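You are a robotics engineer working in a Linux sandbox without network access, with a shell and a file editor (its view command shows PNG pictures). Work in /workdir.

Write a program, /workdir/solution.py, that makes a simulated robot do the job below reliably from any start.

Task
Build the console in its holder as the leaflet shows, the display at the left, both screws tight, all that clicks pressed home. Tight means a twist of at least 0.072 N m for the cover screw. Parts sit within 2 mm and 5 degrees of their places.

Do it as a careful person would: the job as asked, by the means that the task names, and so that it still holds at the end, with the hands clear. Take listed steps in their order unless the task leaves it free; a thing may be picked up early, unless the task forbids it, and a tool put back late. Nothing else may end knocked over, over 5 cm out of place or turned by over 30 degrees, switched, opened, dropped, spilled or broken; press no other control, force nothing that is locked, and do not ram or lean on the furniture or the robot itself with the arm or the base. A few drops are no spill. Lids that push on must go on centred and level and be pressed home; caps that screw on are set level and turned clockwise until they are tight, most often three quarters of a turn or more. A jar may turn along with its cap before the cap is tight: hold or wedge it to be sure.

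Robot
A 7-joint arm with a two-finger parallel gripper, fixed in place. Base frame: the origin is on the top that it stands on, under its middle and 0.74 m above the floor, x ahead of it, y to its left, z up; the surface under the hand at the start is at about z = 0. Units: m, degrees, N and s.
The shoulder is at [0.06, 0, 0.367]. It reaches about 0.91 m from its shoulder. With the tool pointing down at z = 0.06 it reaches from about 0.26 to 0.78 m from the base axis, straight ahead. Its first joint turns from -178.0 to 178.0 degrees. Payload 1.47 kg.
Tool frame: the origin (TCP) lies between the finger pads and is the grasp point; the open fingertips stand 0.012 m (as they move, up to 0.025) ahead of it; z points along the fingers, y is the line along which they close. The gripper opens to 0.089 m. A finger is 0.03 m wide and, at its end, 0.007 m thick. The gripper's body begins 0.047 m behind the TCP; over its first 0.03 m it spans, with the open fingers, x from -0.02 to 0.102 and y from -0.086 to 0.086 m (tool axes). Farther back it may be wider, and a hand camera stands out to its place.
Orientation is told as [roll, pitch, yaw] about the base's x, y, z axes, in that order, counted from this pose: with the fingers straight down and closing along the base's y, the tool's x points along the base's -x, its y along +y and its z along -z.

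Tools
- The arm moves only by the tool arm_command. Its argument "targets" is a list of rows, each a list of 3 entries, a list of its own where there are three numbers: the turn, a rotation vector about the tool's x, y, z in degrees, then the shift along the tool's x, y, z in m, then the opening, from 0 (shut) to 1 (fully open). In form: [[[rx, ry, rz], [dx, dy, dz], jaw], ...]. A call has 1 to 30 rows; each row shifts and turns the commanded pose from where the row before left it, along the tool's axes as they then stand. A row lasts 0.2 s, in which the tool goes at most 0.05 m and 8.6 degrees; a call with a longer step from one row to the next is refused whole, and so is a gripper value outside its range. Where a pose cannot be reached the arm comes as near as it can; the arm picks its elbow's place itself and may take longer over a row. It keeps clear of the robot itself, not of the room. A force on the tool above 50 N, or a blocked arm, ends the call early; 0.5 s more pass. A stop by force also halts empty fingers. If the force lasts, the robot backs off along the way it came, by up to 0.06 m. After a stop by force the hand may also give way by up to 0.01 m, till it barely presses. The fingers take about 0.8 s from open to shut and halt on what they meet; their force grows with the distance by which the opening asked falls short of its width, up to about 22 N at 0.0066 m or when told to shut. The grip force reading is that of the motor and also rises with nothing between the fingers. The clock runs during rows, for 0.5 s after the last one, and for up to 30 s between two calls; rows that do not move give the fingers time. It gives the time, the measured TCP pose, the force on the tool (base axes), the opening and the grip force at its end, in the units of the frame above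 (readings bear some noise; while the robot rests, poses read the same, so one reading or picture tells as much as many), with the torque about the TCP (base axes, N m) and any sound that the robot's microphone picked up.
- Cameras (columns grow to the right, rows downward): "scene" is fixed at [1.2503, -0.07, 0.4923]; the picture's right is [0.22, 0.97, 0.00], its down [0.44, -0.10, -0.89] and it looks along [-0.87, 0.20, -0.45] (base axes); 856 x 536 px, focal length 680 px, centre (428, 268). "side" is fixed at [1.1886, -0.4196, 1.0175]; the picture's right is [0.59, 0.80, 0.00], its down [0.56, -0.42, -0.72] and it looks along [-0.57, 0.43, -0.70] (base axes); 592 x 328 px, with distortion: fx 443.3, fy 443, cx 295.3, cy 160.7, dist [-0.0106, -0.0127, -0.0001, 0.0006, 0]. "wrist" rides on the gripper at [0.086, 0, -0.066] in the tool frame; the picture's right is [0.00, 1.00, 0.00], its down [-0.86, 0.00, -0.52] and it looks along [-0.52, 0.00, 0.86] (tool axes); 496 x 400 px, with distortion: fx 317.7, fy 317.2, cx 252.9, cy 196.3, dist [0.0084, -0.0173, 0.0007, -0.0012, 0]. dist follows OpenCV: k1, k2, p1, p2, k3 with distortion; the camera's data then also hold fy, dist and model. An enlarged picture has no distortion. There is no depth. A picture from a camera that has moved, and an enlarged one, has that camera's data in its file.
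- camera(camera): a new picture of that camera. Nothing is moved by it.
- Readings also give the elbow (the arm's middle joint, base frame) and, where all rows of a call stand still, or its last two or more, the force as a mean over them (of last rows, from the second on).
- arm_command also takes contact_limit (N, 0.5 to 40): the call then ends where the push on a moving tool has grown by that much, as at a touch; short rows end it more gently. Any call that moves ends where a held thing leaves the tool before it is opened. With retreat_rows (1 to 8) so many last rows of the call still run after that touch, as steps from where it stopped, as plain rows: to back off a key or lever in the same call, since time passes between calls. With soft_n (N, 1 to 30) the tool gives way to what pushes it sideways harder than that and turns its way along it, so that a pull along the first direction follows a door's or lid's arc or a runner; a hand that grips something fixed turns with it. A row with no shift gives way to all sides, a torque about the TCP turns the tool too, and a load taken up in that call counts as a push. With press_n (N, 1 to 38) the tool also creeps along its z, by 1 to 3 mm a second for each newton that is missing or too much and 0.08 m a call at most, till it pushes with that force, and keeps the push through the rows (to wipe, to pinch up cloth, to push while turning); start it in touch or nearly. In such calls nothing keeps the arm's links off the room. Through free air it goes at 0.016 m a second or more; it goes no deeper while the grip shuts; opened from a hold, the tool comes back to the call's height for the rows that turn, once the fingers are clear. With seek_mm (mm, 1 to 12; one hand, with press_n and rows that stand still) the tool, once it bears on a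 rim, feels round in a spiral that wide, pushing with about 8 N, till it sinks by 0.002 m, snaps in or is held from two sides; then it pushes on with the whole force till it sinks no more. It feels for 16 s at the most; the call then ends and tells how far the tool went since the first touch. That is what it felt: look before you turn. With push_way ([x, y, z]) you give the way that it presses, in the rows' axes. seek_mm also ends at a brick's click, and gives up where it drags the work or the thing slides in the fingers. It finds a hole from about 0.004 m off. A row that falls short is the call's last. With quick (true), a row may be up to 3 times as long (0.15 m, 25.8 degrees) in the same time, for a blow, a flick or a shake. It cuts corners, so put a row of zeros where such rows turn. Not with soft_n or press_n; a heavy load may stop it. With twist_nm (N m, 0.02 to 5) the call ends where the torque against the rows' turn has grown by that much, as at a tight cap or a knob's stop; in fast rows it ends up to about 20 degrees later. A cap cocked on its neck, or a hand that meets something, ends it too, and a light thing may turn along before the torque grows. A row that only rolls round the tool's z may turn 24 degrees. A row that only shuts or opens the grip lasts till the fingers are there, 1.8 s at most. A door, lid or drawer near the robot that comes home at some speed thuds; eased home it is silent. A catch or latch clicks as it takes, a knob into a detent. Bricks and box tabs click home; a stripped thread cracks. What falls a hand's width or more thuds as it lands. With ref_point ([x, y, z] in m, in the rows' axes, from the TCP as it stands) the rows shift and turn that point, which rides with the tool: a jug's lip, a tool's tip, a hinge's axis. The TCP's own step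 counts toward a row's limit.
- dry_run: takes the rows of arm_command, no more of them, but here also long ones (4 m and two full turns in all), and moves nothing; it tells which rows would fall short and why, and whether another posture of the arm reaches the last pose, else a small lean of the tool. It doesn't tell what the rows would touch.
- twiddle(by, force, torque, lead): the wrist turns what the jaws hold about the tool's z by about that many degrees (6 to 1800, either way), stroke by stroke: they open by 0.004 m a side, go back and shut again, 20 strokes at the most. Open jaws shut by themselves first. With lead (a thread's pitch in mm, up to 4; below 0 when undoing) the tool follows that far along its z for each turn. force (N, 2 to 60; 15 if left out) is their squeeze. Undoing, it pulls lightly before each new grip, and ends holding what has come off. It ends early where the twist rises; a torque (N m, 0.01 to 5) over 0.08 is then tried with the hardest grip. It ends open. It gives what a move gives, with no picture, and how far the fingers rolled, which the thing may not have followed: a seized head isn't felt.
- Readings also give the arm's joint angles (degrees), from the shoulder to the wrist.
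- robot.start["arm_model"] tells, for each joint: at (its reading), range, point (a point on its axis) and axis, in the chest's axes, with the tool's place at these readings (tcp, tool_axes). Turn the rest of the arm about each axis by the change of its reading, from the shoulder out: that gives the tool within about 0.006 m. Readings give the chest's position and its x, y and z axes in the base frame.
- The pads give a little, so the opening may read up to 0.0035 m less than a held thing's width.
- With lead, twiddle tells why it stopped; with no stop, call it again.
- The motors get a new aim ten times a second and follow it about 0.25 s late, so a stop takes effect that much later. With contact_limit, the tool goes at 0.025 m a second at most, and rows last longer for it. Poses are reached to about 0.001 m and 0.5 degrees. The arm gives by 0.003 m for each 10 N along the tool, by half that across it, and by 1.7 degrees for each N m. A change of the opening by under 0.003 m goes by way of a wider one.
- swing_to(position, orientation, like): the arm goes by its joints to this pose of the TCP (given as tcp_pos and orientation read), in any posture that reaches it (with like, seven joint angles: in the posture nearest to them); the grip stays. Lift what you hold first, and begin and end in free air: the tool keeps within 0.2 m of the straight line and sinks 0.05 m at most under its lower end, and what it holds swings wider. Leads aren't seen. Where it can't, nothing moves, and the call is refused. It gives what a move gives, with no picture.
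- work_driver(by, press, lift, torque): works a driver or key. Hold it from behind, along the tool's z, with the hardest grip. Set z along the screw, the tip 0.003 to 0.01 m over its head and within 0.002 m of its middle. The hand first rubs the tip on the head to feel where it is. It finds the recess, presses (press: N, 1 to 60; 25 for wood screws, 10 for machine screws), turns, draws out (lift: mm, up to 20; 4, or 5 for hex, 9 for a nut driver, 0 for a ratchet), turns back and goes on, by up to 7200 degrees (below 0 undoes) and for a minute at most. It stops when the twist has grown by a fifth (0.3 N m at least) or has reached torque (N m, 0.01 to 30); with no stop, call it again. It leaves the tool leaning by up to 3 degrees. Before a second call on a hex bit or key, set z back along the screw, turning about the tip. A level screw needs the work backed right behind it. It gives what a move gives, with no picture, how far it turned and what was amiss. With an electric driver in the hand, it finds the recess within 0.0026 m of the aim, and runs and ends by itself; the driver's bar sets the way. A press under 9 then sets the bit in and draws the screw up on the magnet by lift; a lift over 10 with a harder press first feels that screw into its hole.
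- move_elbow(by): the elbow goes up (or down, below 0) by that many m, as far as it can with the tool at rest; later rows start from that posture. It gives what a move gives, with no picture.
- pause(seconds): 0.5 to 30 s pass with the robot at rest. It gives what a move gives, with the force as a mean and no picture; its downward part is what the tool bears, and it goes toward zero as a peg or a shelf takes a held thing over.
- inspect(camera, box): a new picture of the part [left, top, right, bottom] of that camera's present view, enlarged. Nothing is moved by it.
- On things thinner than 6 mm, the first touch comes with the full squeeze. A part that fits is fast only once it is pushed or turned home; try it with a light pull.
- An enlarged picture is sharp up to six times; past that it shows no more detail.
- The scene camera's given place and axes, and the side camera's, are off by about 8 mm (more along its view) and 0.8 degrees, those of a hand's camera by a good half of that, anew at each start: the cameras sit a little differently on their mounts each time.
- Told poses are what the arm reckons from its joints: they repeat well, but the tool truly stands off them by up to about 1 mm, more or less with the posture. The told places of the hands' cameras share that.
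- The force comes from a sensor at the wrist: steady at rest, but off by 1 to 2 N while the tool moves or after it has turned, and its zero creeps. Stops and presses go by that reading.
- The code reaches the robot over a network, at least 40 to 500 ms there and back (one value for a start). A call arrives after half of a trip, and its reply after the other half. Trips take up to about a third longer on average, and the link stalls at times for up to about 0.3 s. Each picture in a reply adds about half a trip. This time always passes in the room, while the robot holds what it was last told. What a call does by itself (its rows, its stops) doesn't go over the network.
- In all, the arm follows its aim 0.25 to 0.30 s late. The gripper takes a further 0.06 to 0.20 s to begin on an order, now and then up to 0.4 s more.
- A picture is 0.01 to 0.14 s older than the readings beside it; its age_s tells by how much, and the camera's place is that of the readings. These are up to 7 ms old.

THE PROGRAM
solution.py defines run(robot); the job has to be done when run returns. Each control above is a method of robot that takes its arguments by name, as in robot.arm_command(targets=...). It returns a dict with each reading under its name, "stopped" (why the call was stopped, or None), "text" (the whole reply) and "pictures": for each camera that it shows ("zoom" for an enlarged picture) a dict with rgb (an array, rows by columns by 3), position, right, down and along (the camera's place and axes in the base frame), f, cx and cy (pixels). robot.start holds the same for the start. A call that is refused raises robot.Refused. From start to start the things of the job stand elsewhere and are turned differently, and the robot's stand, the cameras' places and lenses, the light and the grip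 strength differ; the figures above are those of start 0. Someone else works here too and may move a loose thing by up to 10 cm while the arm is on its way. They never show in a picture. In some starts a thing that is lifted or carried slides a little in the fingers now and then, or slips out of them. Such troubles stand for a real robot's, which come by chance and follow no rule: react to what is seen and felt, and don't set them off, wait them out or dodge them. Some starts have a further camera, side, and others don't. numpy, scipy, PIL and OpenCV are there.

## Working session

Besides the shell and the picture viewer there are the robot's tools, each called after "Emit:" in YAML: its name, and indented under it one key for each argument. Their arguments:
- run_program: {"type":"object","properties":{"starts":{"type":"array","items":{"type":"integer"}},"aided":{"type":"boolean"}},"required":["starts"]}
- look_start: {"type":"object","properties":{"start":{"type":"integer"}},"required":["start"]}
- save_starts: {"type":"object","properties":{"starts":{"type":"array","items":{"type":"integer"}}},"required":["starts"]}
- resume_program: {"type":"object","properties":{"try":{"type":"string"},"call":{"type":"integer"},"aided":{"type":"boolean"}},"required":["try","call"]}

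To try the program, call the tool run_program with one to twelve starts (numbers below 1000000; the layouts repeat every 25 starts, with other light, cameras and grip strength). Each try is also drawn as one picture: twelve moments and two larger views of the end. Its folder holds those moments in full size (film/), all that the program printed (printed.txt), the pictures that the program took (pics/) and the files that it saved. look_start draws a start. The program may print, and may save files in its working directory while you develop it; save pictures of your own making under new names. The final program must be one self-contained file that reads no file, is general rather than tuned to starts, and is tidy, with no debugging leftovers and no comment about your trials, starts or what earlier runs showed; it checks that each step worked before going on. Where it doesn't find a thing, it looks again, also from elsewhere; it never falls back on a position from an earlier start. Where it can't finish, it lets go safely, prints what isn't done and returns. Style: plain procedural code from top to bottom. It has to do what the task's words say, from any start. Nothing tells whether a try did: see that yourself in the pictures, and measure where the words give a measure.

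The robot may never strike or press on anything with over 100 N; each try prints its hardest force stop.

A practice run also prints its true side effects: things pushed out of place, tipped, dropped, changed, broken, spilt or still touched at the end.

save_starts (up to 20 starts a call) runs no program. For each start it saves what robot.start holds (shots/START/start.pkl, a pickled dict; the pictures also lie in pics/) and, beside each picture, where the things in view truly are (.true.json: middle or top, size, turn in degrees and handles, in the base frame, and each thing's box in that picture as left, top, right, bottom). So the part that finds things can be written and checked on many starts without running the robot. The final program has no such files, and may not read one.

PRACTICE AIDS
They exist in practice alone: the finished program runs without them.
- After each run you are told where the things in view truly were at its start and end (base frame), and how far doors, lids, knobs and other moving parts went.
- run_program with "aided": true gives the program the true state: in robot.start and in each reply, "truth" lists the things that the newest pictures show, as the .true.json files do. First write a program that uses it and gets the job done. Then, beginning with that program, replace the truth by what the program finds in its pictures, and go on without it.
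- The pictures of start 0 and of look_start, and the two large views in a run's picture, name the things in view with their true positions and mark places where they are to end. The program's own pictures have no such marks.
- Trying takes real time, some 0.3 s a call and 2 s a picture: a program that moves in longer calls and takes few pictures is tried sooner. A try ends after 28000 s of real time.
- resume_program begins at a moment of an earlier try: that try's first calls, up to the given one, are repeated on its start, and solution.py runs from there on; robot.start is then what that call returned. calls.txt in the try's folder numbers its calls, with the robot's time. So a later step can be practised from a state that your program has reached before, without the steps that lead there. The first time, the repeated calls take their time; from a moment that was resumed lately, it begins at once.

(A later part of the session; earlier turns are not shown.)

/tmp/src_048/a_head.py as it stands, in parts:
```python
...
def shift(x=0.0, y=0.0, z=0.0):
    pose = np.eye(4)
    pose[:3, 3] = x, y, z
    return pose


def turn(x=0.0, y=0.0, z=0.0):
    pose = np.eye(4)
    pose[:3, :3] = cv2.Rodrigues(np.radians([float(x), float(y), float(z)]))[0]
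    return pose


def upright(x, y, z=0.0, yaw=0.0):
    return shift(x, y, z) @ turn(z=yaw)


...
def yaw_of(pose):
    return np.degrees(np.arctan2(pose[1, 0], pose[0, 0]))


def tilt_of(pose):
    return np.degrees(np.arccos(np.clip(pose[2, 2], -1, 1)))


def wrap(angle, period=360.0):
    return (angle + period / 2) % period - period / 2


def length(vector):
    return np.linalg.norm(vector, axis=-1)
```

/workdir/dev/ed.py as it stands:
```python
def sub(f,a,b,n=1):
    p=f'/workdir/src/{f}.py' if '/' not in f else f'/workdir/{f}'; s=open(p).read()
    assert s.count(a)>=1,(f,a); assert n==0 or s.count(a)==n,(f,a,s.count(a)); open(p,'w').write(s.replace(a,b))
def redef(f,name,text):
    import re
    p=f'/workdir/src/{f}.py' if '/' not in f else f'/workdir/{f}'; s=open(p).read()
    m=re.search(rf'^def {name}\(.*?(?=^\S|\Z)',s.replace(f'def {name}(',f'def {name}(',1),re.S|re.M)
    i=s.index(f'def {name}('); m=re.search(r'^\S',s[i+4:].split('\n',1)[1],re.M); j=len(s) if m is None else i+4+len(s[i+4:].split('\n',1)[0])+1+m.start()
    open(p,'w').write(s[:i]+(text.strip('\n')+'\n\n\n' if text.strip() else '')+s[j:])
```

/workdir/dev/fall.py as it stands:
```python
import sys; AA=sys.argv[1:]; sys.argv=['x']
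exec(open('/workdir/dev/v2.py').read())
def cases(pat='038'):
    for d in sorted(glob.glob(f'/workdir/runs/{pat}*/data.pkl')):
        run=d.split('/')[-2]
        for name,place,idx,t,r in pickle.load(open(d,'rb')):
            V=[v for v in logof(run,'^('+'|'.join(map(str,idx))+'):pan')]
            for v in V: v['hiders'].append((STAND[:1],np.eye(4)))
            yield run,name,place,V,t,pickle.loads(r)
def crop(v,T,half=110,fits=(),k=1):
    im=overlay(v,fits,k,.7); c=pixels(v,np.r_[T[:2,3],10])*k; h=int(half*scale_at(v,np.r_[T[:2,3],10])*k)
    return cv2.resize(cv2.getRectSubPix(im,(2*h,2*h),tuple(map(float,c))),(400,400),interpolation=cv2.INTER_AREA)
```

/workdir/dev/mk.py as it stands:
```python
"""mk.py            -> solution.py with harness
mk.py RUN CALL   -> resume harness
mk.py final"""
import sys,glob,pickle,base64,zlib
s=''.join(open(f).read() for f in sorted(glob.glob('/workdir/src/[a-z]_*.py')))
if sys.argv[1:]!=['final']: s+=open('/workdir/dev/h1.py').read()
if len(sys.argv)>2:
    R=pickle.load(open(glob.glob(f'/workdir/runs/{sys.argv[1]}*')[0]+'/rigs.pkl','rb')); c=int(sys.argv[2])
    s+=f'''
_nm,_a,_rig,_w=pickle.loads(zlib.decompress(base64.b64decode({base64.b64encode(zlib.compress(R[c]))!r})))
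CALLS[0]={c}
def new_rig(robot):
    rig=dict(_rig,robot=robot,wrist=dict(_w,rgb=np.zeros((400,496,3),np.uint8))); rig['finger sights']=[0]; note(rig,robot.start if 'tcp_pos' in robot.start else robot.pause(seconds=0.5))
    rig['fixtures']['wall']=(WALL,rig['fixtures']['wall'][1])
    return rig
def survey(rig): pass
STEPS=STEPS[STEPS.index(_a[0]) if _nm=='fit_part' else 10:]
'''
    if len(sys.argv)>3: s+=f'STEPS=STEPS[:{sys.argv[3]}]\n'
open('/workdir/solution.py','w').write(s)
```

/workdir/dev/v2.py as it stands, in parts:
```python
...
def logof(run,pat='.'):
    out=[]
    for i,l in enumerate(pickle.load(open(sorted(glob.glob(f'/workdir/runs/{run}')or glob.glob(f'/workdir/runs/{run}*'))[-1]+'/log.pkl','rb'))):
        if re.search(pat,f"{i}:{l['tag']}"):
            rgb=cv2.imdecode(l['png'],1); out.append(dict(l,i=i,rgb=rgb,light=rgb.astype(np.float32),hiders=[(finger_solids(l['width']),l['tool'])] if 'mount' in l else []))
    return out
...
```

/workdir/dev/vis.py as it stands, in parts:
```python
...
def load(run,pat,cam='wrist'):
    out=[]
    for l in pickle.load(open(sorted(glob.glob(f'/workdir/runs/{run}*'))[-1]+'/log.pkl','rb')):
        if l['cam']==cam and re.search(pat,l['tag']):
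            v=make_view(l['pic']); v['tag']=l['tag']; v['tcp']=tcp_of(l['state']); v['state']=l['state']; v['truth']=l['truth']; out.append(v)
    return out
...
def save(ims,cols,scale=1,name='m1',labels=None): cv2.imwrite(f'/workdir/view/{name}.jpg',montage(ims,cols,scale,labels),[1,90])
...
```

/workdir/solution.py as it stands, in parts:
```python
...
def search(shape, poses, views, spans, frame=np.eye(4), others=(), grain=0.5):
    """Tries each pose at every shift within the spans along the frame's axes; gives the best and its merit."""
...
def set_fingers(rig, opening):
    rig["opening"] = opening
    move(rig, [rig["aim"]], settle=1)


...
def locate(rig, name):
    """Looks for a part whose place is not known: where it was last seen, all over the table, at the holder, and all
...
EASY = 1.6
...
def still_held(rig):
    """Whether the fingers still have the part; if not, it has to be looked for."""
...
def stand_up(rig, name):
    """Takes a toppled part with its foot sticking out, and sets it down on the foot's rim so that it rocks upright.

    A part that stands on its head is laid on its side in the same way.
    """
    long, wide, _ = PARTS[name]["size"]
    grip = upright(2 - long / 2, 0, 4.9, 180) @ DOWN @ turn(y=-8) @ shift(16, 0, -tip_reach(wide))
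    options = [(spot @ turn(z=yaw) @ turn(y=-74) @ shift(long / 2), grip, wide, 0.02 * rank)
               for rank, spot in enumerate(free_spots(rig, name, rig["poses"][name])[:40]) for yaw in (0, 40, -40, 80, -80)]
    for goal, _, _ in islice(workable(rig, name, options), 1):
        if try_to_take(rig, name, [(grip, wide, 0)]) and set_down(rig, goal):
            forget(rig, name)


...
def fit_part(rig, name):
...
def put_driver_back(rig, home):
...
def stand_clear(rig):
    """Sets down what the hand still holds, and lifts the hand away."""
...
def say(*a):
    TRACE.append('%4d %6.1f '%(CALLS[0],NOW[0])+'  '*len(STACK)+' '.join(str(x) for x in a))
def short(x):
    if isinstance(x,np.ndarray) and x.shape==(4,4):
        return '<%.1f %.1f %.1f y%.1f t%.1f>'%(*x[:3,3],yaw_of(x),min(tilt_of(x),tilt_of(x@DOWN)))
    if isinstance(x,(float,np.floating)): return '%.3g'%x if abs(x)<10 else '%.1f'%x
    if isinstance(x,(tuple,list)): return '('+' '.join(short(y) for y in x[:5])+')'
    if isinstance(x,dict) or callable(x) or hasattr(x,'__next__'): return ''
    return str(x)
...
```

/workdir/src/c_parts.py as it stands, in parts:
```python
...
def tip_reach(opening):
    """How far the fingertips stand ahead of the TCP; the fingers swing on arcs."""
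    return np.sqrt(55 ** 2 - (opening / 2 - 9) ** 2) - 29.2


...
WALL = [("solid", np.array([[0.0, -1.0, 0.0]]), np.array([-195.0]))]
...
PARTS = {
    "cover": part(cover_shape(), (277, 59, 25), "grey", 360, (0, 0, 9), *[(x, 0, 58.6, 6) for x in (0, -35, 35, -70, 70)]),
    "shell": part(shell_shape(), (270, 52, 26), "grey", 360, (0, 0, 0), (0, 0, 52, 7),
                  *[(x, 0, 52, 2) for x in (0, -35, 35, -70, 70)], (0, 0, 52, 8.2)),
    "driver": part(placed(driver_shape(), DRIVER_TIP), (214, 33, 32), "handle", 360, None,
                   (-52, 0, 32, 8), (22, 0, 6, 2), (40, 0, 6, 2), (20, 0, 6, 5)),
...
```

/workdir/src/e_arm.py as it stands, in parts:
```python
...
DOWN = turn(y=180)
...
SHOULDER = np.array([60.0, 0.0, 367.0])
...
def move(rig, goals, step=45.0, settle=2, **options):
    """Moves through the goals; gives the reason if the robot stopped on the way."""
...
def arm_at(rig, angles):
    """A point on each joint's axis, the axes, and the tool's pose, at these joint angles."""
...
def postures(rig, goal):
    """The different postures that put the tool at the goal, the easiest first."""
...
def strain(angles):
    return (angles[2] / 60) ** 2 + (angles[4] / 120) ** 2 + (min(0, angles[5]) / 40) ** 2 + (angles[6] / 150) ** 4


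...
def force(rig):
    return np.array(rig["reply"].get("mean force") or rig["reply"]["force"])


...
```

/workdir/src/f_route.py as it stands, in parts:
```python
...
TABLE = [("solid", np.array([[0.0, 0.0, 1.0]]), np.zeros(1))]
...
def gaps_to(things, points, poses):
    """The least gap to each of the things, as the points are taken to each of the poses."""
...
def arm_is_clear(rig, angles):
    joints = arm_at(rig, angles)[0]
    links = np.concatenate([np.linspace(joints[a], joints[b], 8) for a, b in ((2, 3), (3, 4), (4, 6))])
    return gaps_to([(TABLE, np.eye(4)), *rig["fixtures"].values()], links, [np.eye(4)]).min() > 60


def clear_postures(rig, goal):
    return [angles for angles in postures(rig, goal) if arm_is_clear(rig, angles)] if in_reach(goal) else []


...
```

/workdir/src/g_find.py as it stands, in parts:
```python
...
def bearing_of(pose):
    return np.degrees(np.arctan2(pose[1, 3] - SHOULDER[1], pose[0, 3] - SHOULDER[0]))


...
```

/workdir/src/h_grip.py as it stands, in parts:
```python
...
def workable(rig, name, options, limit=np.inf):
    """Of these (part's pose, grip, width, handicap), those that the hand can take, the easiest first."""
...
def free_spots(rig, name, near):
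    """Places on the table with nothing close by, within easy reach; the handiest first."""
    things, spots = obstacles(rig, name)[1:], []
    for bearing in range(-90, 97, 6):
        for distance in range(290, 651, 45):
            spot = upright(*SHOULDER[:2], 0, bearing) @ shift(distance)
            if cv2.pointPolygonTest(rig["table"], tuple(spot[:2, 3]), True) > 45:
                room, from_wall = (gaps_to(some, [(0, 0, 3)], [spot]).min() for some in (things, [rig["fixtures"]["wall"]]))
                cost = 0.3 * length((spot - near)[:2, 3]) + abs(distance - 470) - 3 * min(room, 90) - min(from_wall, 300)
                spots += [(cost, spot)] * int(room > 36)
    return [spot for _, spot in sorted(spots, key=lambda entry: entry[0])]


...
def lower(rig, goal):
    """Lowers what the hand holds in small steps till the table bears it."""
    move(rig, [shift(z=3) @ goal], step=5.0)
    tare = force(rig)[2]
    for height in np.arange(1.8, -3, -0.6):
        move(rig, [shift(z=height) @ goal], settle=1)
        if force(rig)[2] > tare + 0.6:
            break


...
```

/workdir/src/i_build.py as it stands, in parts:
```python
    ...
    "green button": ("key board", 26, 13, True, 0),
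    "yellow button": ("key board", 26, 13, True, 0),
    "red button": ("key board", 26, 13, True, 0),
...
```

```bash
cd /workdir; export OMP_NUM_THREADS=1 OPENBLAS_NUM_THREADS=1; cat > dev/d9.py <<'E'
import sys,json; sys.argv=['x']
exec(open('/workdir/dev/v2.py').read())
np.set_printoptions(precision=0,suppress=True,linewidth=200)
for run,src_ in (('054_start3','050_start153'),('054_start8','050_start158')):
    R=pickle.load(open(f'/workdir/runs/{src_}/rigs.pkl','rb')); rig=pickle.loads(R[min(k for k in R if k>0)])[2]; seen=[]
    for v in logof(run,'set_down')+logof(src_,'tip_dr|take'):
        T=v['tool']
        if tilt_of(T@DOWN)>55 and all(length((T-U)[:3,3])>60 for U in seen):
            seen.append(T); T=shift(z=-18*('set_down' in v['tag']))@T
            for a in postures(rig,T):
                J=arm_at(rig,a)[0]; print(run[-6:],v['tag'],T[:3,3],a,'z',J[3:,2],'strain %.1f'%strain(a),arm_is_clear(rig,a))
E
python dev/d9.py | head -30; grep -h "forearm\|was blocked" runs/04[1-9]*/trace.txt runs/050*/trace.txt | wc -l
```

```text
start3 stand_up/set_down:72 [ 354. -346.   28.] [-143.  100.   64.  119.  120.  -12.  125.] z [296. 169. 169.  89.] strain 2.7 True
start3 stand_up/set_down:72 [ 354. -346.   28.] [-77.  71.  -4. 121. -67. -73. -11.] z [412.  61.  61.  89.] strain 3.7 True
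start3 stand_up/set_down:319 [398. 230.  28.] [-68.  99.  61. 126. 120. -13. 120.] z [294. 163. 163.  89.] strain 2.6 True
start3 stand_up/set_down:319 [398. 230.  28.] [  3.  71.  -4. 128. -69. -75. -19.] z [410.  62.  62.  89.] strain 3.9 False
start3 stand_up/set_down:511 [ 368. -448.   28.] [-137.   96.   59.  125.    4.   -8. -115.] z [308. 159. 159.  90.] strain 1.4 True
start3 stand_up/set_down:511 [ 368. -448.   28.] [ -71.   50.   -2.  118.  117.   61. -168.] z [516. 197. 197.  90.] strain 2.5 True
start3 stand_up/set_down:511 [ 368. -448.   28.] [-133.  105.   71.   98.  130.  -18.  116.] z [275. 160. 160.  90.] strain 3.1 True
start3 stand_up/set_down:511 [ 368. -448.   28.] [-77.  74.  -5. 102. -66. -69.   6.] z [395.  60.  60.  90.] strain 3.2 True
start3 take/approach:354 [ 338. -389.  106.] [ -79.   46.    5.   99.   45.   77. -149.] z [531. 292. 292. 186.] strain 1.1 True
start8 stand_up/set_down:72 [338. 359.  29.] [-41. 100.  65. 119. 120. -12. 125.] z [296. 170. 170.  91.] strain 2.7 True
start8 stand_up/set_down:72 [338. 359.  29.] [ 25.  71.  -4. 121. -67. -73. -10.] z [413.  62.  62.  91.] strain 3.7 False
start8 stand_up/set_down:647 [464. 428.  27.] [ -28.   97.   62.  116.    6.   -6. -114.] z [305. 155. 155.  88.] strain 1.4 True
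start8 stand_up/set_down:647 [464. 428.  27.] [  30.   54.    2.  109.  115.   57. -163.] z [498. 194. 194.  88.] strain 2.3 True
start8 stand_up/set_down:647 [464. 428.  27.] [ 28.  78.  -6.  89. -67. -66.  16.] z [375.  60.  60.  88.] strain 3.1 False
start8 stand_up/set_down:949 [306. 203.  29.] [-10.  43.  10. 150. 102.  61. 165.] z [546. 197. 197.  90.] strain 2.2 True
start8 stand_up/set_down:949 [306. 203.  29.] [-80.  99.  54. 136. 121. -19. 110.] z [293. 153. 153.  90.] strain 2.3 True
start8 stand_up/set_down:949 [306. 203.  29.] [ -6.  73.  -4. 140. -78. -74. -35.] z [401.  73.  73.  90.] strain 3.8 True
start8 take/approach:616 [ 352. -282.  106.] [ -75.   34.    7.  123.   53.   67. -156.] z [581. 296. 296. 186.] strain 1.4 True
start8 take/approach:616 [ 352. -282.  106.] [ -63.   63.  -13.   94. -119.  -79.   17.] z [454. 176. 176. 186.] strain 4.9 True
start8 take/approach:616 [ 352. -282.  106.] [-111.   86.   64.   89.  162.  -60.   76.] z [367. 222. 222. 186.] strain 5.3 True
start8 take/approach:618 [ 358. -275.   41.] [ -79.   45.   12.  120.   52.   59. -159.] z [538. 232. 232. 121.] strain 1.5 True
start8 take/approach:618 [ 358. -275.   41.] [ -62.   74.  -15.   88. -114.  -78.   13.] z [399. 110. 110. 121.] strain 4.8 True
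start8 take/approach:618 [ 358. -275.   41.] [-107.   93.   60.   82.  159.  -59.   72.] z [324. 152. 152. 121.] strain 5.0 True
0
```

```bash
cd /workdir; export OMP_NUM_THREADS=1 OPENBLAS_NUM_THREADS=1; cat > /tmp/e.py <<'E'
exec(open('/workdir/dev/ed.py').read())
sub('f_route','''    return gaps_to([(TABLE, np.eye(4)), *rig["fixtures"].values()], links, [np.eye(4)]).min() > 60
''','''    return joints[4, 2] > 100 and gaps_to([(TABLE, np.eye(4)), *rig["fixtures"].values()], links, [np.eye(4)]).min() > 60
''')
sub('h_grip','''        move(rig, [shift(z=height) @ goal], settle=1)
        if force(rig)[2] > tare + 0.6:
''','''        if move(rig, [shift(z=height) @ goal], settle=1) or force(rig)[2] > tare + 0.6:
''')
E
python /tmp/e.py; cat > dev/d9.py <<'E'
import sys,json; sys.argv=['x']
exec(open('/workdir/dev/v2.py').read())
np.set_printoptions(precision=0,suppress=True,linewidth=200)
for d in sorted(glob.glob('/workdir/runs/050_*')):
    R=pickle.load(open(d+'/rigs.pkl','rb')); rig=pickle.loads(R[sorted(k for k in R if k>0)[5]])[2]; rig['fixtures']['wall']=(WALL,rig['fixtures']['wall'][1])
    name='toppled yellow button'; rig['poses'].pop('yellow button'); rig['poses'][name]=rig['holder']@shift(0,-90,-8)
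    long, wide, _ = PARTS[name]["size"]
    grip = upright(2 - long / 2, 0, 4.9, 180) @ DOWN @ turn(y=-8) @ shift(16, 0, -tip_reach(wide))
    options = [(spot @ turn(z=yaw) @ turn(y=-74) @ shift(long / 2), grip, wide, 0.02 * rank)
               for rank, spot in enumerate(free_spots(rig, name, rig["poses"][name])[:40]) for yaw in (0, 40, -40, 80, -80)]
    for lim in (np.inf,2.2):
        o=next(workable(rig,name,options,lim),None)
        if o: T=o[0]@grip; print(d[-3:],lim,int(length(T[:2,3]-SHOULDER[:2])),int(wrap(yaw_of(T)-bearing_of(T))),[(a,round(strain(a),1)) for a in clear_postures(rig,T)].__repr__().replace('array','').replace('np.float64','').replace('.,',',').replace(' ',''))
        else: print(d[-3:],lim,None)
E
python dev/d9.py
```

```text
151 inf 453 41 [(([-54,100,65,119,120,-13,124.]),(2.7))]
151 2.2 466 82 [(([4,56,12,106,58,66,-157.]),(1.5)),(([-15,105,65,57,165,-68,67.]),(5.9))]
153 inf 453 41 [(([-132,100,65,119,120,-13,124.]),(2.7))]
153 2.2 466 82 [(([-74,56,12,106,58,66,-157.]),(1.5)),(([-93,105,65,57,165,-68,67.]),(5.9))]
155 inf 453 -41 [(([96,100,-65,119,-120,-13,-124.]),(2.7))]
155 2.2 466 -82 [(([38,56,-12,106,-58,66,157.]),(1.5)),(([57,105,-65,57,-165,-68,-67.]),(5.9))]
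157 inf 453 41 [(([-90,100,65,119,120,-13,124.]),(2.7))]
157 2.2 466 82 [(([-32,56,12,106,58,66,-157.]),(1.5)),(([-51,105,65,57,165,-68,67.]),(5.9))]
158 inf 453 41 [(([-36,100,65,119,120,-13,124.]),(2.7))]
158 2.2 466 -82 [(([98,56,-12,106,-58,66,157.]),(1.5)),(([117,105,-65,57,-165,-68,-67.]),(5.9))]
160 inf 453 -41 [(([102,100,-65,119,-120,-13,-124.]),(2.7))]
160 2.2 466 -82 [(([44,56,-12,106,-58,66,157.]),(1.5)),(([63,105,-65,57,-165,-68,-67.]),(5.9))]
162 inf 453 41 [(([-96,100,65,119,120,-13,124.]),(2.7))]
162 2.2 466 82 [(([-38,56,12,106,58,66,-157.]),(1.5)),(([-57,105,65,57,165,-68,67.]),(5.9))]
166 inf 453 -41 [(([108,100,-65,119,-120,-13,-124.]),(2.7))]
166 2.2 466 -82 [(([50,56,-12,106,-58,66,157.]),(1.5)),(([69,105,-65,57,-165,-68,-67.]),(5.9))]
```

```bash
cd /workdir; cat > /tmp/e.py <<'E'
exec(open('/workdir/dev/ed.py').read())
sub('i_build','for yaw in (0, 40, -40, 80, -80)]','for yaw in (80, -80, 55, -55, 0)]')
sub('i_build','''    for goal, _, _ in islice(workable(rig, name, options), 1):
        if try_to_take''','''    for goal, _, _ in islice(workable(rig, name, options, EASY + 0.6), 1):
        if try_to_take''')
E
python /tmp/e.py; python - <<'E'
import glob,re,numpy as np,collections
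C=collections.defaultdict(list)
for f in sorted(glob.glob('/workdir/runs/0[3-9]*/trace.txt')):
    L=open(f).read().splitlines(); H=None; slip=False
    for l in L:
        m=re.search(r'find_leaflet <(\S+) (\S+)',l)
        if m: H=np.array([float(m.group(1)),float(m.group(2))])
        if 'held thing left' in l: slip=True
        m=re.search(r'look_near  (.*?) <(\S+) (\S+) (\S+)',l)
        if m and slip and H is not None: C[m.group(1)].append((int(np.hypot(float(m.group(2))-H[0],float(m.group(3))-H[1])),int(float(m.group(4))))); slip=False
        m=re.search(r'travel failed.*<(\S+) (\S+) (\S+)',l)
        if m and slip and H is not None: C['tool'].append((int(np.hypot(float(m.group(1))-H[0],float(m.group(2))-H[1])),int(float(m.group(3))))); slip=False
for k,v in C.items(): print(k,sorted(v))
E
cat > dev/drops2.py <<'E'

# ---- practice: the fingers are opened on purpose
_carry=carry; RNG=[None]; OUT=[]
LEFT={'shell':1,'display board':1,'key board':1,'cover':2,'window':3,'driver':2}
def carry(rig,goal):
    n=rig['holding']
    if not LEFT.get(n) or not set(STACK)&{'put_in','put_driver_back'} or 'put_aside' in STACK or 'relocate' in STACK: return _carry(rig,goal)
    LEFT[n]-=1; R=RNG[0]; kind=R.choice(['seat','off','off']) if n not in('driver','window') else 'off'
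    now=rig['tool']@rig['held']; to=rig['holder']@upright(R.uniform(-120,120),0,0,0) if n=='driver' else goal
    at=shift(z=R.uniform(0,1)*(70-to[2,3]))@to if kind=='seat' else upright(*to[:2,3]+R.uniform(-45,45,2),72,yaw_of(now if n=='driver' else to)+R.uniform(-12,12))
    if _carry(rig,at):
        say('DROP',n,kind,short(at)); set_fingers(rig,rig['width']+12); set_fingers(rig,0); OUT.append(kind)
    return still_held(rig)
_print=print
def print(*a,**k):
    if 'slipped' not in str(a[:1]): _print(*a,**k)
def _run(robot):
    rig=new_rig(robot); survey(rig); RNG[0]=np.random.default_rng(int(abs(rig['holder'][0,3])*1000))
    small=RNG[0].choice(['green button','yellow button','red button']); LEFT[small]=1
    for n in ['shell','display board','key board',small,'cover','driver','window']:
        OUT.clear(); c=CALLS[0]
        try:
            if n!='driver': fit_part(rig,n)
            else: put_driver_back(rig,rig['poses'][locate(rig,'driver')])
            print(n[:7],*OUT,'ok',c,end='; ')
        except (RuntimeError,robot.Refused) as e:
            print(n[:12],*OUT,'FAIL',c,e,end='; '); say('FAIL',n,e)
            try: stand_clear(rig)
            except RuntimeError as e: print(e); return
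            if n in('shell','key board','cover'): return
E
python dev/mk.py; cat dev/drops2.py >> solution.py
```

```text
tool [(1, 101), (1, 104), (2, 101), (3, 92), (21, 103), (40, 103), (65, 101), (66, 100), (69, 100), (72, 102), (95, 261), (99, 104), (110, 228), (121, 99), (125, 101), (128, 112), (134, 103), (136, 108), (146, 97), (150, 164), (172, 346), (192, 99), (200, 100), (209, 100), (215, 106), (223, 101), (224, 246), (229, 244), (230, 101), (230, 104), (231, 101), (239, 100), (242, 98), (244, 100), (248, 333), (254, 113), (285, 101), (290, 101), (294, 101), (322, 101), (367, 104), (414, 78), (419, 187), (425, 102), (445, 170)]
```

Emit:
run_program:
  starts: [2,3,4,6,9,11,13,14]

```text
start 2: the program ran to its end; ended at 3579 s after 3139 calls; force stops 0; side effects: cs beeper on the floor; picture: runs/055_start2/film.png
truly, at the start (base frame, m): console shell middle [0.198, 0.435, 0.013], turned 5.0 degrees; display board middle [0.352, 0.054, 0.008], turned -173.0 degrees; key board middle [0.243, 0.342, 0.017], turned -170.0 degrees; console cover middle [0.633, 0.373, 0.013], turned -1.0 degrees; green button middle [0.429, 0.33, 0.011], turned -152.0 degrees; yellow button middle [0.639, 0.279, 0.011], turned 26.0 degrees; red button middle [0.716, 0.219, 0.011], turned -97.0 degrees; cover screw middle [0.748, 0.285, 0.017], turned 0.0 degrees; cover screw middle [0.653, 0.217, 0.009], turned -17.0 degrees; beeper middle [0.313, 0.171, 0.008], turned 121.0 degrees; display window middle [-0.006, 0.281, 0.005], turned 55.0 degrees; speed knob middle [0.521, 0.132, 0.008], turned -89.0 degrees; safety tag middle [0.712, 0.171, 0.012], turned -43.0 degrees; console leaflet middle [0.398, 0.592, 0.133], turned 0.0 degrees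; cross screwdriver middle [0.708, 0.452, 0.015], turned -179.0 degrees
truly, at the end (base frame, m): console shell middle [0.42, 0.25, 0.021], turned 0.0 degrees; display board middle [0.304, 0.162, 0.008], turned 20.0 degrees; key board middle [0.455, 0.249, 0.032], turned 0.0 degrees; console cover middle [0.42, 0.249, 0.03], turned 0.0 degrees; green button middle [0.429, 0.33, 0.011], turned -152.0 degrees; yellow button middle [0.44, 0.249, 0.033], turned -15.0 degrees; red button middle [0.716, 0.219, 0.011], turned -97.0 degrees; cover screw middle [0.748, 0.285, 0.017], turned 0.0 degrees; cover screw middle [0.653, 0.217, 0.009], turned -17.0 degrees; display window middle [0.333, 0.273, 0.042], turned -2.0 degrees; speed knob middle [0.521, 0.132, 0.008], turned -89.0 degrees; safety tag middle [0.712, 0.171, 0.012], turned -43.0 degrees
shell seat ok 54; display boar off FAIL 127 the display board could not be picked up; key boa seat ok 2174; yellow  seat ok 2273; cover off off ok 2306; driver off off ok 2445; window off off FAIL 2557 the window was not found; calls 3139 time 3574 cpu 1279 odd 1

start 3: the program ran to its end; ended at 846 s after 567 calls; force stops 0; side effects: none; picture: runs/055_start3/film.png
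truly, at the start (base frame, m): console shell middle [0.435, 0.062, 0.013], turned -177.0 degrees; display board middle [0.254, -0.014, 0.008], turned 176.0 degrees; key board middle [0.348, -0.24, 0.017], turned 177.0 degrees; console cover middle [0.722, -0.197, 0.013], turned -45.0 degrees; green button middle [0.471, -0.256, 0.011], turned -110.0 degrees; yellow button middle [0.587, -0.045, 0.011], turned -164.0 degrees; red button middle [0.39, -0.155, 0.011], turned 33.0 degrees; cover screw middle [0.591, -0.292, 0.009], turned 1.0 degrees; cover screw middle [0.629, -0.319, 0.009], turned 44.0 degrees; beeper middle [0.323, 0.187, 0.008], turned -77.0 degrees; display window middle [0.258, 0.234, 0.005], turned -126.0 degrees; speed knob middle [0.666, -0.027, 0.008], turned -2.0 degrees; safety tag middle [0.539, -0.313, 0.012], turned -91.0 degrees; cross screwdriver middle [0.803, -0.158, 0.015], turned 137.0 degrees
truly, at the end (base frame, m): console shell middle [0.474, -0.12, 0.021], turned -45.0 degrees; display board middle [0.427, -0.073, 0.023], turned -45.0 degrees; key board middle [0.497, -0.152, 0.034], turned -45.0 degrees; console cover middle [0.374, -0.35, 0.013], turned -77.0 degrees; green button middle [0.471, -0.256, 0.011], turned -110.0 degrees; yellow button middle [0.447, -0.111, 0.024], turned 23.0 degrees; red button middle [0.39, -0.155, 0.011], turned 33.0 degrees; cover screw middle [0.591, -0.292, 0.009], turned 1.0 degrees; cover screw middle [0.629, -0.319, 0.009], turned 44.0 degrees; beeper middle [0.323, 0.187, 0.008], turned -77.0 degrees; display window middle [0.258, 0.234, 0.005], turned -126.0 degrees; speed knob middle [0.666, -0.027, 0.008], turned -2.0 degrees; safety tag middle [0.539, -0.313, 0.012], turned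 -91.0 degrees
shell seat ok 54; display off ok 76; key boa seat ok 167; yellow butto off FAIL 189 the hand has no room to move the toppled yellow button; cover off FAIL 229 the cover would not go into its seat; calls 567 time 846 cpu 136 odd 2

start 4: the program ran to its end; ended at 706 s after 611 calls; force stops 0; side effects: none; picture: runs/055_start4/film.png
truly, at the start (base frame, m): console shell middle [0.467, -0.379, 0.013], turned 128.0 degrees; display board middle [0.605, -0.015, 0.008], turned 110.0 degrees; key board middle [0.8, -0.288, 0.017], turned 102.0 degrees; console cover middle [0.263, -0.049, 0.013], turned 131.0 degrees; green button middle [0.394, 0.078, 0.011], turned -153.0 degrees; yellow button middle [0.407, -0.179, 0.011], turned 17.0 degrees; red button middle [0.312, 0.124, 0.011], turned 56.0 degrees; cover screw middle [0.299, 0.09, 0.009], turned 173.0 degrees; cover screw middle [0.341, 0.18, 0.009], turned 145.0 degrees; beeper middle [0.669, -0.447, 0.008], turned 24.0 degrees; display window middle [0.607, -0.316, 0.005], turned -171.0 degrees; speed knob middle [0.49, 0.038, 0.008], turned -144.0 degrees; safety tag middle [0.519, 0.145, 0.012], turned 132.0 degrees; console leaflet middle [0.192, -0.346, 0.133], turned 133.0 degrees; cross screwdriver middle [0.191, -0.135, 0.015], turned -40.0 degrees
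truly, at the end (base frame, m): console shell middle [0.446, -0.092, 0.021], turned 135.0 degrees; display board middle [0.494, -0.14, 0.023], turned 135.0 degrees; key board middle [0.42, -0.068, 0.032], turned 135.0 degrees; console cover middle [0.446, -0.093, 0.03], turned 135.0 degrees; green button middle [0.394, 0.078, 0.011], turned -153.0 degrees; yellow button middle [0.385, -0.186, 0.011], turned 10.0 degrees; red button middle [0.416, -0.063, 0.033], turned -34.0 degrees; cover screw middle [0.299, 0.09, 0.009], turned 173.0 degrees; cover screw middle [0.341, 0.18, 0.009], turned 145.0 degrees; beeper middle [0.669, -0.447, 0.008], turned 24.0 degrees; display window middle [0.494, -0.141, 0.039], turned 135.0 degrees; speed knob middle [0.49, 0.038, 0.008], turned -144.0 degrees; safety tag middle [0.519, 0.145, 0.012], turned 132.0 degrees; cross screwdriver middle [0.185, -0.125, 0.013], turned -37.0 degrees; console leaflet middle [0.192, -0.346, 0.133], turned 133.0 degrees
shell seat ok 54; display off ok 75; key boa off ok 140; red but seat ok 256; cover seat ok 289; driver off off ok 335; window off off off ok 435; calls 611 time 706 cpu 133 odd 0

start 6: the program ran to its end; ended at 1036 s after 1071 calls; force stops 0; side effects: none; picture: runs/055_start6/film.png
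truly, at the start (base frame, m): console shell middle [0.496, 0.113, 0.013], turned -49.0 degrees; display board middle [0.374, 0.086, 0.008], turned -148.0 degrees; key board middle [0.316, -0.144, 0.017], turned 52.0 degrees; console cover middle [0.664, -0.171, 0.013], turned -46.0 degrees; green button middle [0.52, -0.01, 0.011], turned 104.0 degrees; yellow button middle [0.625, -0.366, 0.011], turned 89.0 degrees; red button middle [0.641, -0.008, 0.011], turned 169.0 degrees; cover screw middle [0.591, -0.393, 0.009], turned -158.0 degrees; cover screw middle [0.465, -0.388, 0.009], turned -86.0 degrees; beeper middle [0.333, 0.194, 0.008], turned 140.0 degrees; display window middle [0.199, 0.029, 0.005], turned 5.0 degrees; speed knob middle [0.606, -0.271, 0.008], turned -59.0 degrees; safety tag middle [0.382, -0.184, 0.012], turned -33.0 degrees
truly, at the end (base frame, m): console shell middle [0.473, -0.12, 0.021], turned -45.0 degrees; display board middle [0.425, -0.072, 0.023], turned -45.0 degrees; key board middle [0.498, -0.146, 0.032], turned -45.0 degrees; console cover middle [0.473, -0.121, 0.03], turned -45.0 degrees; green button middle [0.52, -0.01, 0.011], turned 104.0 degrees; yellow button middle [0.625, -0.366, 0.011], turned 89.0 degrees; red button middle [0.504, -0.172, 0.024], turned -149.0 degrees; cover screw middle [0.591, -0.393, 0.009], turned -158.0 degrees; cover screw middle [0.465, -0.388, 0.009], turned -86.0 degrees; beeper middle [0.333, 0.194, 0.008], turned 140.0 degrees; display window middle [0.443, -0.096, 0.042], turned -57.0 degrees; speed knob middle [0.606, -0.271, 0.008], turned -59.0 degrees; safety tag middle [0.354, -0.189, 0.012], turned -59.0 degrees; console leaflet middle [0.813, 0.047, 0.133], turned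 -49.0 degrees
shell off ok 54; display seat ok 120; key boa off ok 192; red button off FAIL 257 the hand has no room to move the toppled red button; cover seat ok 303; driver off off ok 324; window off off off FAIL 428 the window was not found; calls 1071 time 1033 cpu 349 odd 0

start 9: the program ran to its end; ended at 922 s after 925 calls; force stops 0; side effects: none; picture: runs/055_start9/film.png
truly, at the start (base frame, m): console shell middle [0.5, 0.089, 0.013], turned -44.0 degrees; display board middle [0.324, -0.152, 0.008], turned 100.0 degrees; key board middle [0.22, 0.036, 0.017], turned -1.0 degrees; console cover middle [0.704, -0.193, 0.013], turned -44.0 degrees; green button middle [0.597, -0.294, 0.011], turned -48.0 degrees; yellow button middle [0.662, -0.251, 0.011], turned -152.0 degrees; red button middle [0.56, -0.098, 0.011], turned 150.0 degrees; cover screw middle [0.73, -0.328, 0.017], turned -45.0 degrees; cover screw middle [0.754, -0.352, 0.017], turned -45.0 degrees; beeper middle [0.239, 0.229, 0.008], turned -138.0 degrees; display window middle [0.284, 0.177, 0.005], turned 179.0 degrees; speed knob middle [0.521, -0.053, 0.008], turned -156.0 degrees; safety tag middle [0.507, -0.274, 0.012], turned 34.0 degrees; console leaflet middle [0.654, 0.18, 0.133], turned -42.0 degrees; cross screwdriver middle [0.813, -0.142, 0.015], turned 156.0 degrees
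truly, at the end (base frame, m): console shell middle [0.474, -0.119, 0.021], turned -45.0 degrees; display board middle [0.439, -0.09, 0.022], turned -46.0 degrees; key board middle [0.408, -0.315, 0.017], turned -69.0 degrees; console cover middle [0.704, -0.193, 0.013], turned -44.0 degrees; green button middle [0.597, -0.294, 0.011], turned -48.0 degrees; yellow button middle [0.662, -0.251, 0.011], turned -152.0 degrees; red button middle [0.56, -0.098, 0.011], turned 150.0 degrees; cover screw middle [0.73, -0.328, 0.017], turned -45.0 degrees; cover screw middle [0.754, -0.352, 0.017], turned -45.0 degrees; beeper middle [0.239, 0.229, 0.008], turned -138.0 degrees; display window middle [0.284, 0.177, 0.005], turned 179.0 degrees; speed knob middle [0.521, -0.053, 0.008], turned -156.0 degrees; safety tag middle [0.507, -0.274, 0.012], turned 34.0 degrees
shell seat ok 55; display boar off FAIL 153 the display board was not found; key board seat FAIL 505 the key board would not go into its seat; calls 925 time 922 cpu 225 odd 0

start 11: the program ran to its end; ended at 900 s after 543 calls; force stops 0; side effects: none; picture: runs/055_start11/film.png
truly, at the start (base frame, m): console shell middle [0.714, -0.249, 0.013], turned -178.0 degrees; display board middle [0.743, -0.06, 0.008], turned -86.0 degrees; key board middle [0.793, 0.106, 0.017], turned 168.0 degrees; console cover middle [0.277, -0.153, 0.013], turned 179.0 degrees; green button middle [0.512, -0.264, 0.011], turned -158.0 degrees; yellow button middle [0.537, 0.026, 0.011], turned 166.0 degrees; red button middle [0.305, 0.029, 0.011], turned 102.0 degrees; cover screw middle [0.288, 0.107, 0.009], turned -169.0 degrees; cover screw middle [0.232, -0.062, 0.009], turned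 161.0 degrees; beeper middle [0.459, 0.056, 0.008], turned -20.0 degrees; display window middle [0.825, -0.082, 0.005], turned 126.0 degrees; speed knob middle [0.535, -0.179, 0.008], turned 128.0 degrees; safety tag middle [0.484, -0.147, 0.012], turned -116.0 degrees
truly, at the end (base frame, m): console shell middle [0.48, -0.05, 0.021], turned 180.0 degrees; display board middle [0.548, -0.05, 0.023], turned -180.0 degrees; key board middle [0.445, -0.05, 0.032], turned 180.0 degrees; console cover middle [0.511, -0.011, 0.028], turned 177.0 degrees; green button middle [0.512, -0.264, 0.011], turned -158.0 degrees; yellow button middle [0.506, 0.146, 0.011], turned -178.0 degrees; red button middle [0.439, -0.05, 0.033], turned -40.0 degrees; cover screw middle [0.288, 0.107, 0.009], turned -169.0 degrees; cover screw middle [0.232, -0.062, 0.009], turned 161.0 degrees; beeper middle [0.462, 0.16, 0.008], turned -3.0 degrees; display window middle [0.825, -0.082, 0.005], turned 126.0 degrees; speed knob middle [0.535, -0.179, 0.008], turned 128.0 degrees; safety tag middle [0.484, -0.147, 0.012], turned -116.0 degrees; cross screwdriver middle [0.246, -0.242, 0.015], turned -6.0 degrees; console leaflet middle [0.48, -0.404, 0.133], turned 180.0 degrees
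shell off ok 55; display off ok 122; key boa off ok 188; red but off ok 354; cover off FAIL 470 the hand has no room to move the cover; calls 543 time 899 cpu 248 odd 0

start 13: the program ran to its end; ended at 1028 s after 672 calls; force stops 0; side effects: none; picture: runs/055_start13/film.png
truly, at the start (base frame, m): console shell middle [0.538, -0.077, 0.013], turned 153.0 degrees; display board middle [0.817, -0.049, 0.008], turned 164.0 degrees; key board middle [0.596, -0.349, 0.017], turned -127.0 degrees; console cover middle [0.321, -0.305, 0.013], turned 172.0 degrees; green button middle [0.161, -0.197, 0.011], turned 140.0 degrees; yellow button middle [0.216, -0.151, 0.011], turned -176.0 degrees; red button middle [0.294, -0.175, 0.011], turned -30.0 degrees; cover screw middle [0.26, -0.068, 0.009], turned -166.0 degrees; beeper middle [0.809, -0.166, 0.008], turned 48.0 degrees; display window middle [0.74, -0.355, 0.005], turned -37.0 degrees; speed knob middle [0.428, -0.396, 0.008], turned -100.0 degrees; safety tag middle [0.285, -0.104, 0.012], turned 60.0 degrees
truly, at the end (base frame, m): console shell middle [0.48, -0.2, 0.021], turned 180.0 degrees; display board middle [0.548, -0.2, 0.023], turned -180.0 degrees; key board middle [0.443, -0.2, 0.032], turned 180.0 degrees; console cover middle [0.479, -0.201, 0.03], turned 180.0 degrees; green button middle [0.479, -0.2, 0.033], turned -166.0 degrees; yellow button middle [0.216, -0.151, 0.011], turned -176.0 degrees; red button middle [0.294, -0.175, 0.011], turned -30.0 degrees; cover screw middle [0.26, -0.068, 0.009], turned -166.0 degrees; beeper middle [0.809, -0.166, 0.008], turned 48.0 degrees; display window middle [0.547, -0.201, 0.039], turned 0.0 degrees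; speed knob middle [0.428, -0.396, 0.008], turned -100.0 degrees; safety tag middle [0.285, -0.104, 0.012], turned 60.0 degrees; console leaflet middle [0.473, -0.559, 0.133], turned -178.0 degrees; cross screwdriver middle [0.215, -0.396, 0.013], turned 4.0 degrees
shell off ok 67; display seat ok 132; key boa off ok 181; green b seat ok 278; cover seat ok 372; driver off off ok 393; window off off off ok 495; calls 672 time 1027 cpu 195 odd 0

start 14: the program ran to its end; ended at 1375 s after 1385 calls; force stops 0; side effects: none; picture: runs/055_start14/film.png
truly, at the start (base frame, m): console shell middle [0.663, -0.181, 0.013], turned -6.0 degrees; display board middle [0.695, 0.019, 0.008], turned 106.0 degrees; key board middle [0.771, -0.092, 0.017], turned 166.0 degrees; console cover middle [0.303, -0.183, 0.013], turned 176.0 degrees; green button middle [0.325, 0.048, 0.011], turned 45.0 degrees; yellow button middle [0.485, 0.075, 0.011], turned -74.0 degrees; red button middle [0.416, 0.049, 0.011], turned -28.0 degrees; cover screw middle [0.229, -0.023, 0.009], turned -134.0 degrees; beeper middle [0.579, 0.029, 0.008], turned 76.0 degrees; display window middle [0.807, 0.099, 0.005], turned 102.0 degrees; speed knob middle [0.413, 0.104, 0.008], turned -81.0 degrees; safety tag middle [0.305, 0.003, 0.012], turned -161.0 degrees; console leaflet middle [0.471, -0.414, 0.133], turned 178.0 degrees; cross screwdriver middle [0.281, -0.259, 0.015], turned -2.0 degrees
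truly, at the end (base frame, m): console shell middle [0.481, -0.05, 0.021], turned 180.0 degrees; display board middle [0.549, -0.049, 0.023], turned 180.0 degrees; key board middle [0.444, -0.05, 0.032], turned 180.0 degrees; console cover middle [0.481, -0.05, 0.03], turned 180.0 degrees; green button middle [0.48, -0.05, 0.033], turned 119.0 degrees; yellow button middle [0.485, 0.075, 0.011], turned -74.0 degrees; red button middle [0.416, 0.049, 0.011], turned -28.0 degrees; cover screw middle [0.229, -0.023, 0.009], turned -134.0 degrees; beeper middle [0.579, 0.029, 0.008], turned 76.0 degrees; display window middle [0.579, -0.037, 0.042], turned -169.0 degrees; speed knob middle [0.413, 0.104, 0.008], turned -81.0 degrees; safety tag middle [0.305, 0.003, 0.012], turned -161.0 degrees
shell off ok 55; display seat ok 120; key boa off ok 141; green b off ok 266; cover off seat ok 467; driver off off ok 528; window off off off FAIL 626 the window could not be picked up; calls 1385 time 1375 cpu 420 odd 0
```

```bash
cd /workdir; export OMP_NUM_THREADS=1 OPENBLAS_NUM_THREADS=1; cat > dev/d9.py <<'E'
exec(open('/workdir/dev/fall.py').read())
ims=[];lab=[]
for s,n,x,y in ((2,'window',333,273),(6,'window',443,-96),(14,'window',579,-37),(11,'cover',511,-11),(2,'display board',304,162),(9,'display board',439,-90),(3,'yellow button',447,-111),(6,'red button',504,-172)):
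    L=pickle.load(open(f'/workdir/runs/055_start{s}/log.pkl','rb'))
    I=[i for i,l in enumerate(L) if l.get('near',[0])[0]==n and length(l['near'][1][:2,3]-[x,y])<110]
    i=I[-2]; l=L[i]; rgb=cv2.imdecode(l['png'],1); v=dict(l,rgb=rgb,hiders=[])
    ims.append(crop(v,shift(x,y),150 if n=='cover' else 70)); lab.append(f'{s} {i}'); print(s,n,I)
save(ims,4,.8,labels=lab)
E
python dev/d9.py
```

```text
2 window [266, 267, 271, 272, 287, 288, 299, 300, 301, 302, 313, 314]
6 window [78, 79, 83, 84, 88, 89, 93, 94, 117, 118, 131, 132]
14 window [103, 104, 108, 109, 113, 114]
11 cover [76, 77]
2 display board [26, 27, 31, 32, 45, 46, 52, 53, 66, 67, 70, 71, 84, 85, 88, 89, 102, 103, 106, 107, 111, 112, 125, 126, 129, 130, 143, 144, 148, 149, 155, 156, 169, 170, 173, 174, 180, 181, 194, 195, 198, 199]
9 display board [30, 31, 42, 43, 44, 45, 56, 57]
3 yellow button [38, 39]
6 red button [50, 51]
```

View /workdir/view/m1.jpg

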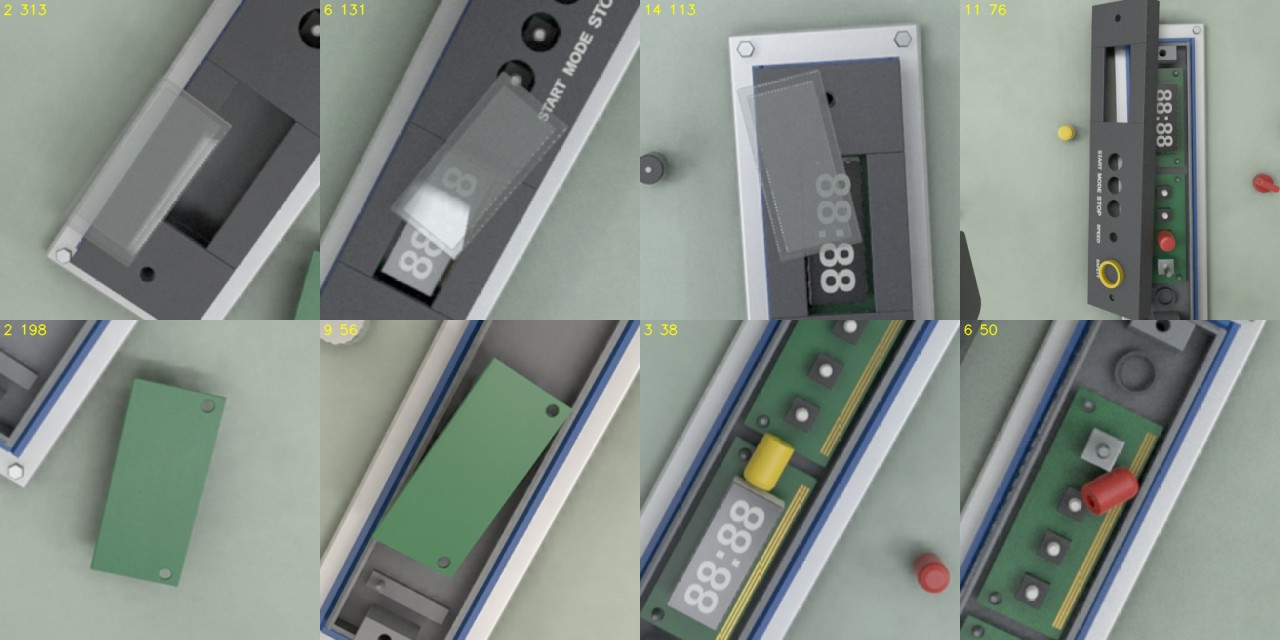

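```bash
cd /workdir; cat dev/d5.py; for s in 2 6 14; do n=$(grep -n "DROP window" runs/055_start$s/trace.txt | tail -1 | cut -d: -f1); tail -n +$n runs/055_start$s/trace.txt | grep "DROP\|fit_fallen\|look_near ->\|take ->\|approach ->\|plan_move" | sed 's/  */ /g' | cut -c1-150 | head -7; done; for s in 11 3 6; do grep -B12 "FAIL" runs/055_start$s/trace.txt | grep "look_near ->" | head -1; done
```

```text
"""look_near again on the logged pictures"""
exec(open('/workdir/dev/fall.py').read())
if AA[2:]: exec(open(AA[2]).read())
ims=[];lab=[]; _ff=fit_fallen; OUT=[]
def fit_fallen(rig,V,n,l):
    r=_ff(rig,V,n,l); OUT.append('%.2f'%r[1]); return r
S=lambda f,P:'%s <%.0f %.0f %.0f y%.0f t%.0f>'%(f[:9],*P[:3,3],yaw_of(P),tilt_of(P)) if f else 'None'
for d in sorted(glob.glob(f'/workdir/runs/{AA[0]}*')):
    run=d.split('/')[-1]; R=pickle.load(open(d+'/rigs.pkl','rb')); R={(pickle.loads(v)[1] or ['driver'])[0]:v for k,v in R.items() if k>0 and pickle.loads(v)[0]!='tighten'}
    L=[v for v in pickle.load(open(d+'/log.pkl','rb')) if 'near' in v]; seen=set()
    for a,b in zip(L[::2],L[1::2]):
        name,last=a['near']
        if name in seen or not re.search(AA[1],name): continue
        seen.add(name); V=[]
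        for l in(a,b):
            rgb=cv2.imdecode(l['png'],1); V.append(dict(l,rgb=rgb,light=rgb.astype(np.float32),hiders=[(finger_solids(l['width']),l['tool']),(STAND[:1],np.eye(4))]))
        r=pickle.loads(R.get(name) or R['window'])[2]; r['first seen']={}; r['last seen'][name]=last; r['poses'].pop(name,None); Q=list(V); view_from=lambda *a:[Q.pop(0)]
        r['fixtures']['wall']=(WALL,r['fixtures']['wall'][1]); OUT.clear()
        r["poses"].pop("toppled "+name,None); look_near(r,name,last,0); f=known_form(r,name); P=r['poses'].get(f); old=a['fits'][0] if a['fits'] else (None,None)
        if OUT:
            print(run[9:],name,OUT,S(f,P),'| was',S(*old) if S(*old)!=S(f,P) else 'same',flush=True)
            ims.append(crop(V[0],P if f else last,(20 if f else 90)+PARTS[name]['size'][0]*.5,[(PARTS[f]['shape'],P)] if f else [],3)); lab.append(run[9:]+' '+str(f or 'no '+name))
if not AA[2:]: save(ims,7,.56,labels=lab)
2618 3095.6 DROP window off <333.8 272.3 72.0 y-2.1 t0.0>
2645 3111.6 fit_fallen ( ) window <333.9 272.6 71.6 y-2.3 t0.1> -> (<293.7 253.9 5.3 y89.3 t1.6> 0.229)
2645 3111.6 look_near -> (None None)
2753 3214.1 plan_move window -> ((<164.7 -107.0 -0.0 y-12.6 t0.0> <7.1 -0.0 32.4 y-0.0 t24.0> 34) <527.4 -49.1 0.0 y27.0 t0.0>)
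2757 3225.7 approach -> None
2757 3225.7 take -> False F[ 0.1 0.3 -0.5] w43.2
2783 3240.3 fit_fallen ( ) window <164.7 -107.0 -0.0 y-12.6 t0.0> -> (<148.4 -99.3 19.8 y5.6 t26.6> 0.464)
 550 660.5 DROP window off <442.6 -95.8 72.0 y-54.7 t0.0>
 577 673.3 fit_fallen ( ) window <442.5 -96.0 72.0 y-54.7 t0.1> -> (<566.9 -186.1 -4.1 y140.9 t39.3> 0)
 577 673.3 look_near -> (None None)
 589 693.8 plan_move window -> ((<416.2 -136.1 0.0 y134.9 t0.0> <0.0 7.5 25.4 y-90.0 t24.0> 71.5) <440.2 -276.3 0.0 y119.8 t0.0>)
 595 707.1 approach -> None
 595 707.1 take -> False F[-0.3 0.2 -0.2] w80.4
 621 721.0 fit_fallen ( ) window <416.2 -136.1 0.0 y134.9 t0.0> -> (<429.2 -144.4 17.7 y135.1 t10.8> 0.479)
 749 877.3 DROP window off <579.0 -35.7 72.0 y-171.0 t0.0>
 776 891.3 fit_fallen ( ) window <579.0 -35.8 72.3 y-171.1 t0.1> -> (<580.5 -38.4 29.4 y-169.4 t6.9> 0)
 776 891.3 look_near -> (None None)
 864 960.5 approach -> None
 864 960.5 take -> False F[ 0.6 -0. -0.3] w43.2
 868 963.8 approach -> None
 868 963.8 take -> False F[ 0.3 0.3 -0.3] w43.2
 229  324.6     look_near -> (toppled yellow button <459.3 -101.8 16.8 y135.8 t10.1>)
 303  369.4     look_near -> (toppled red button <502.3 -164.2 18.8 y-83.0 t22.9>)
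```

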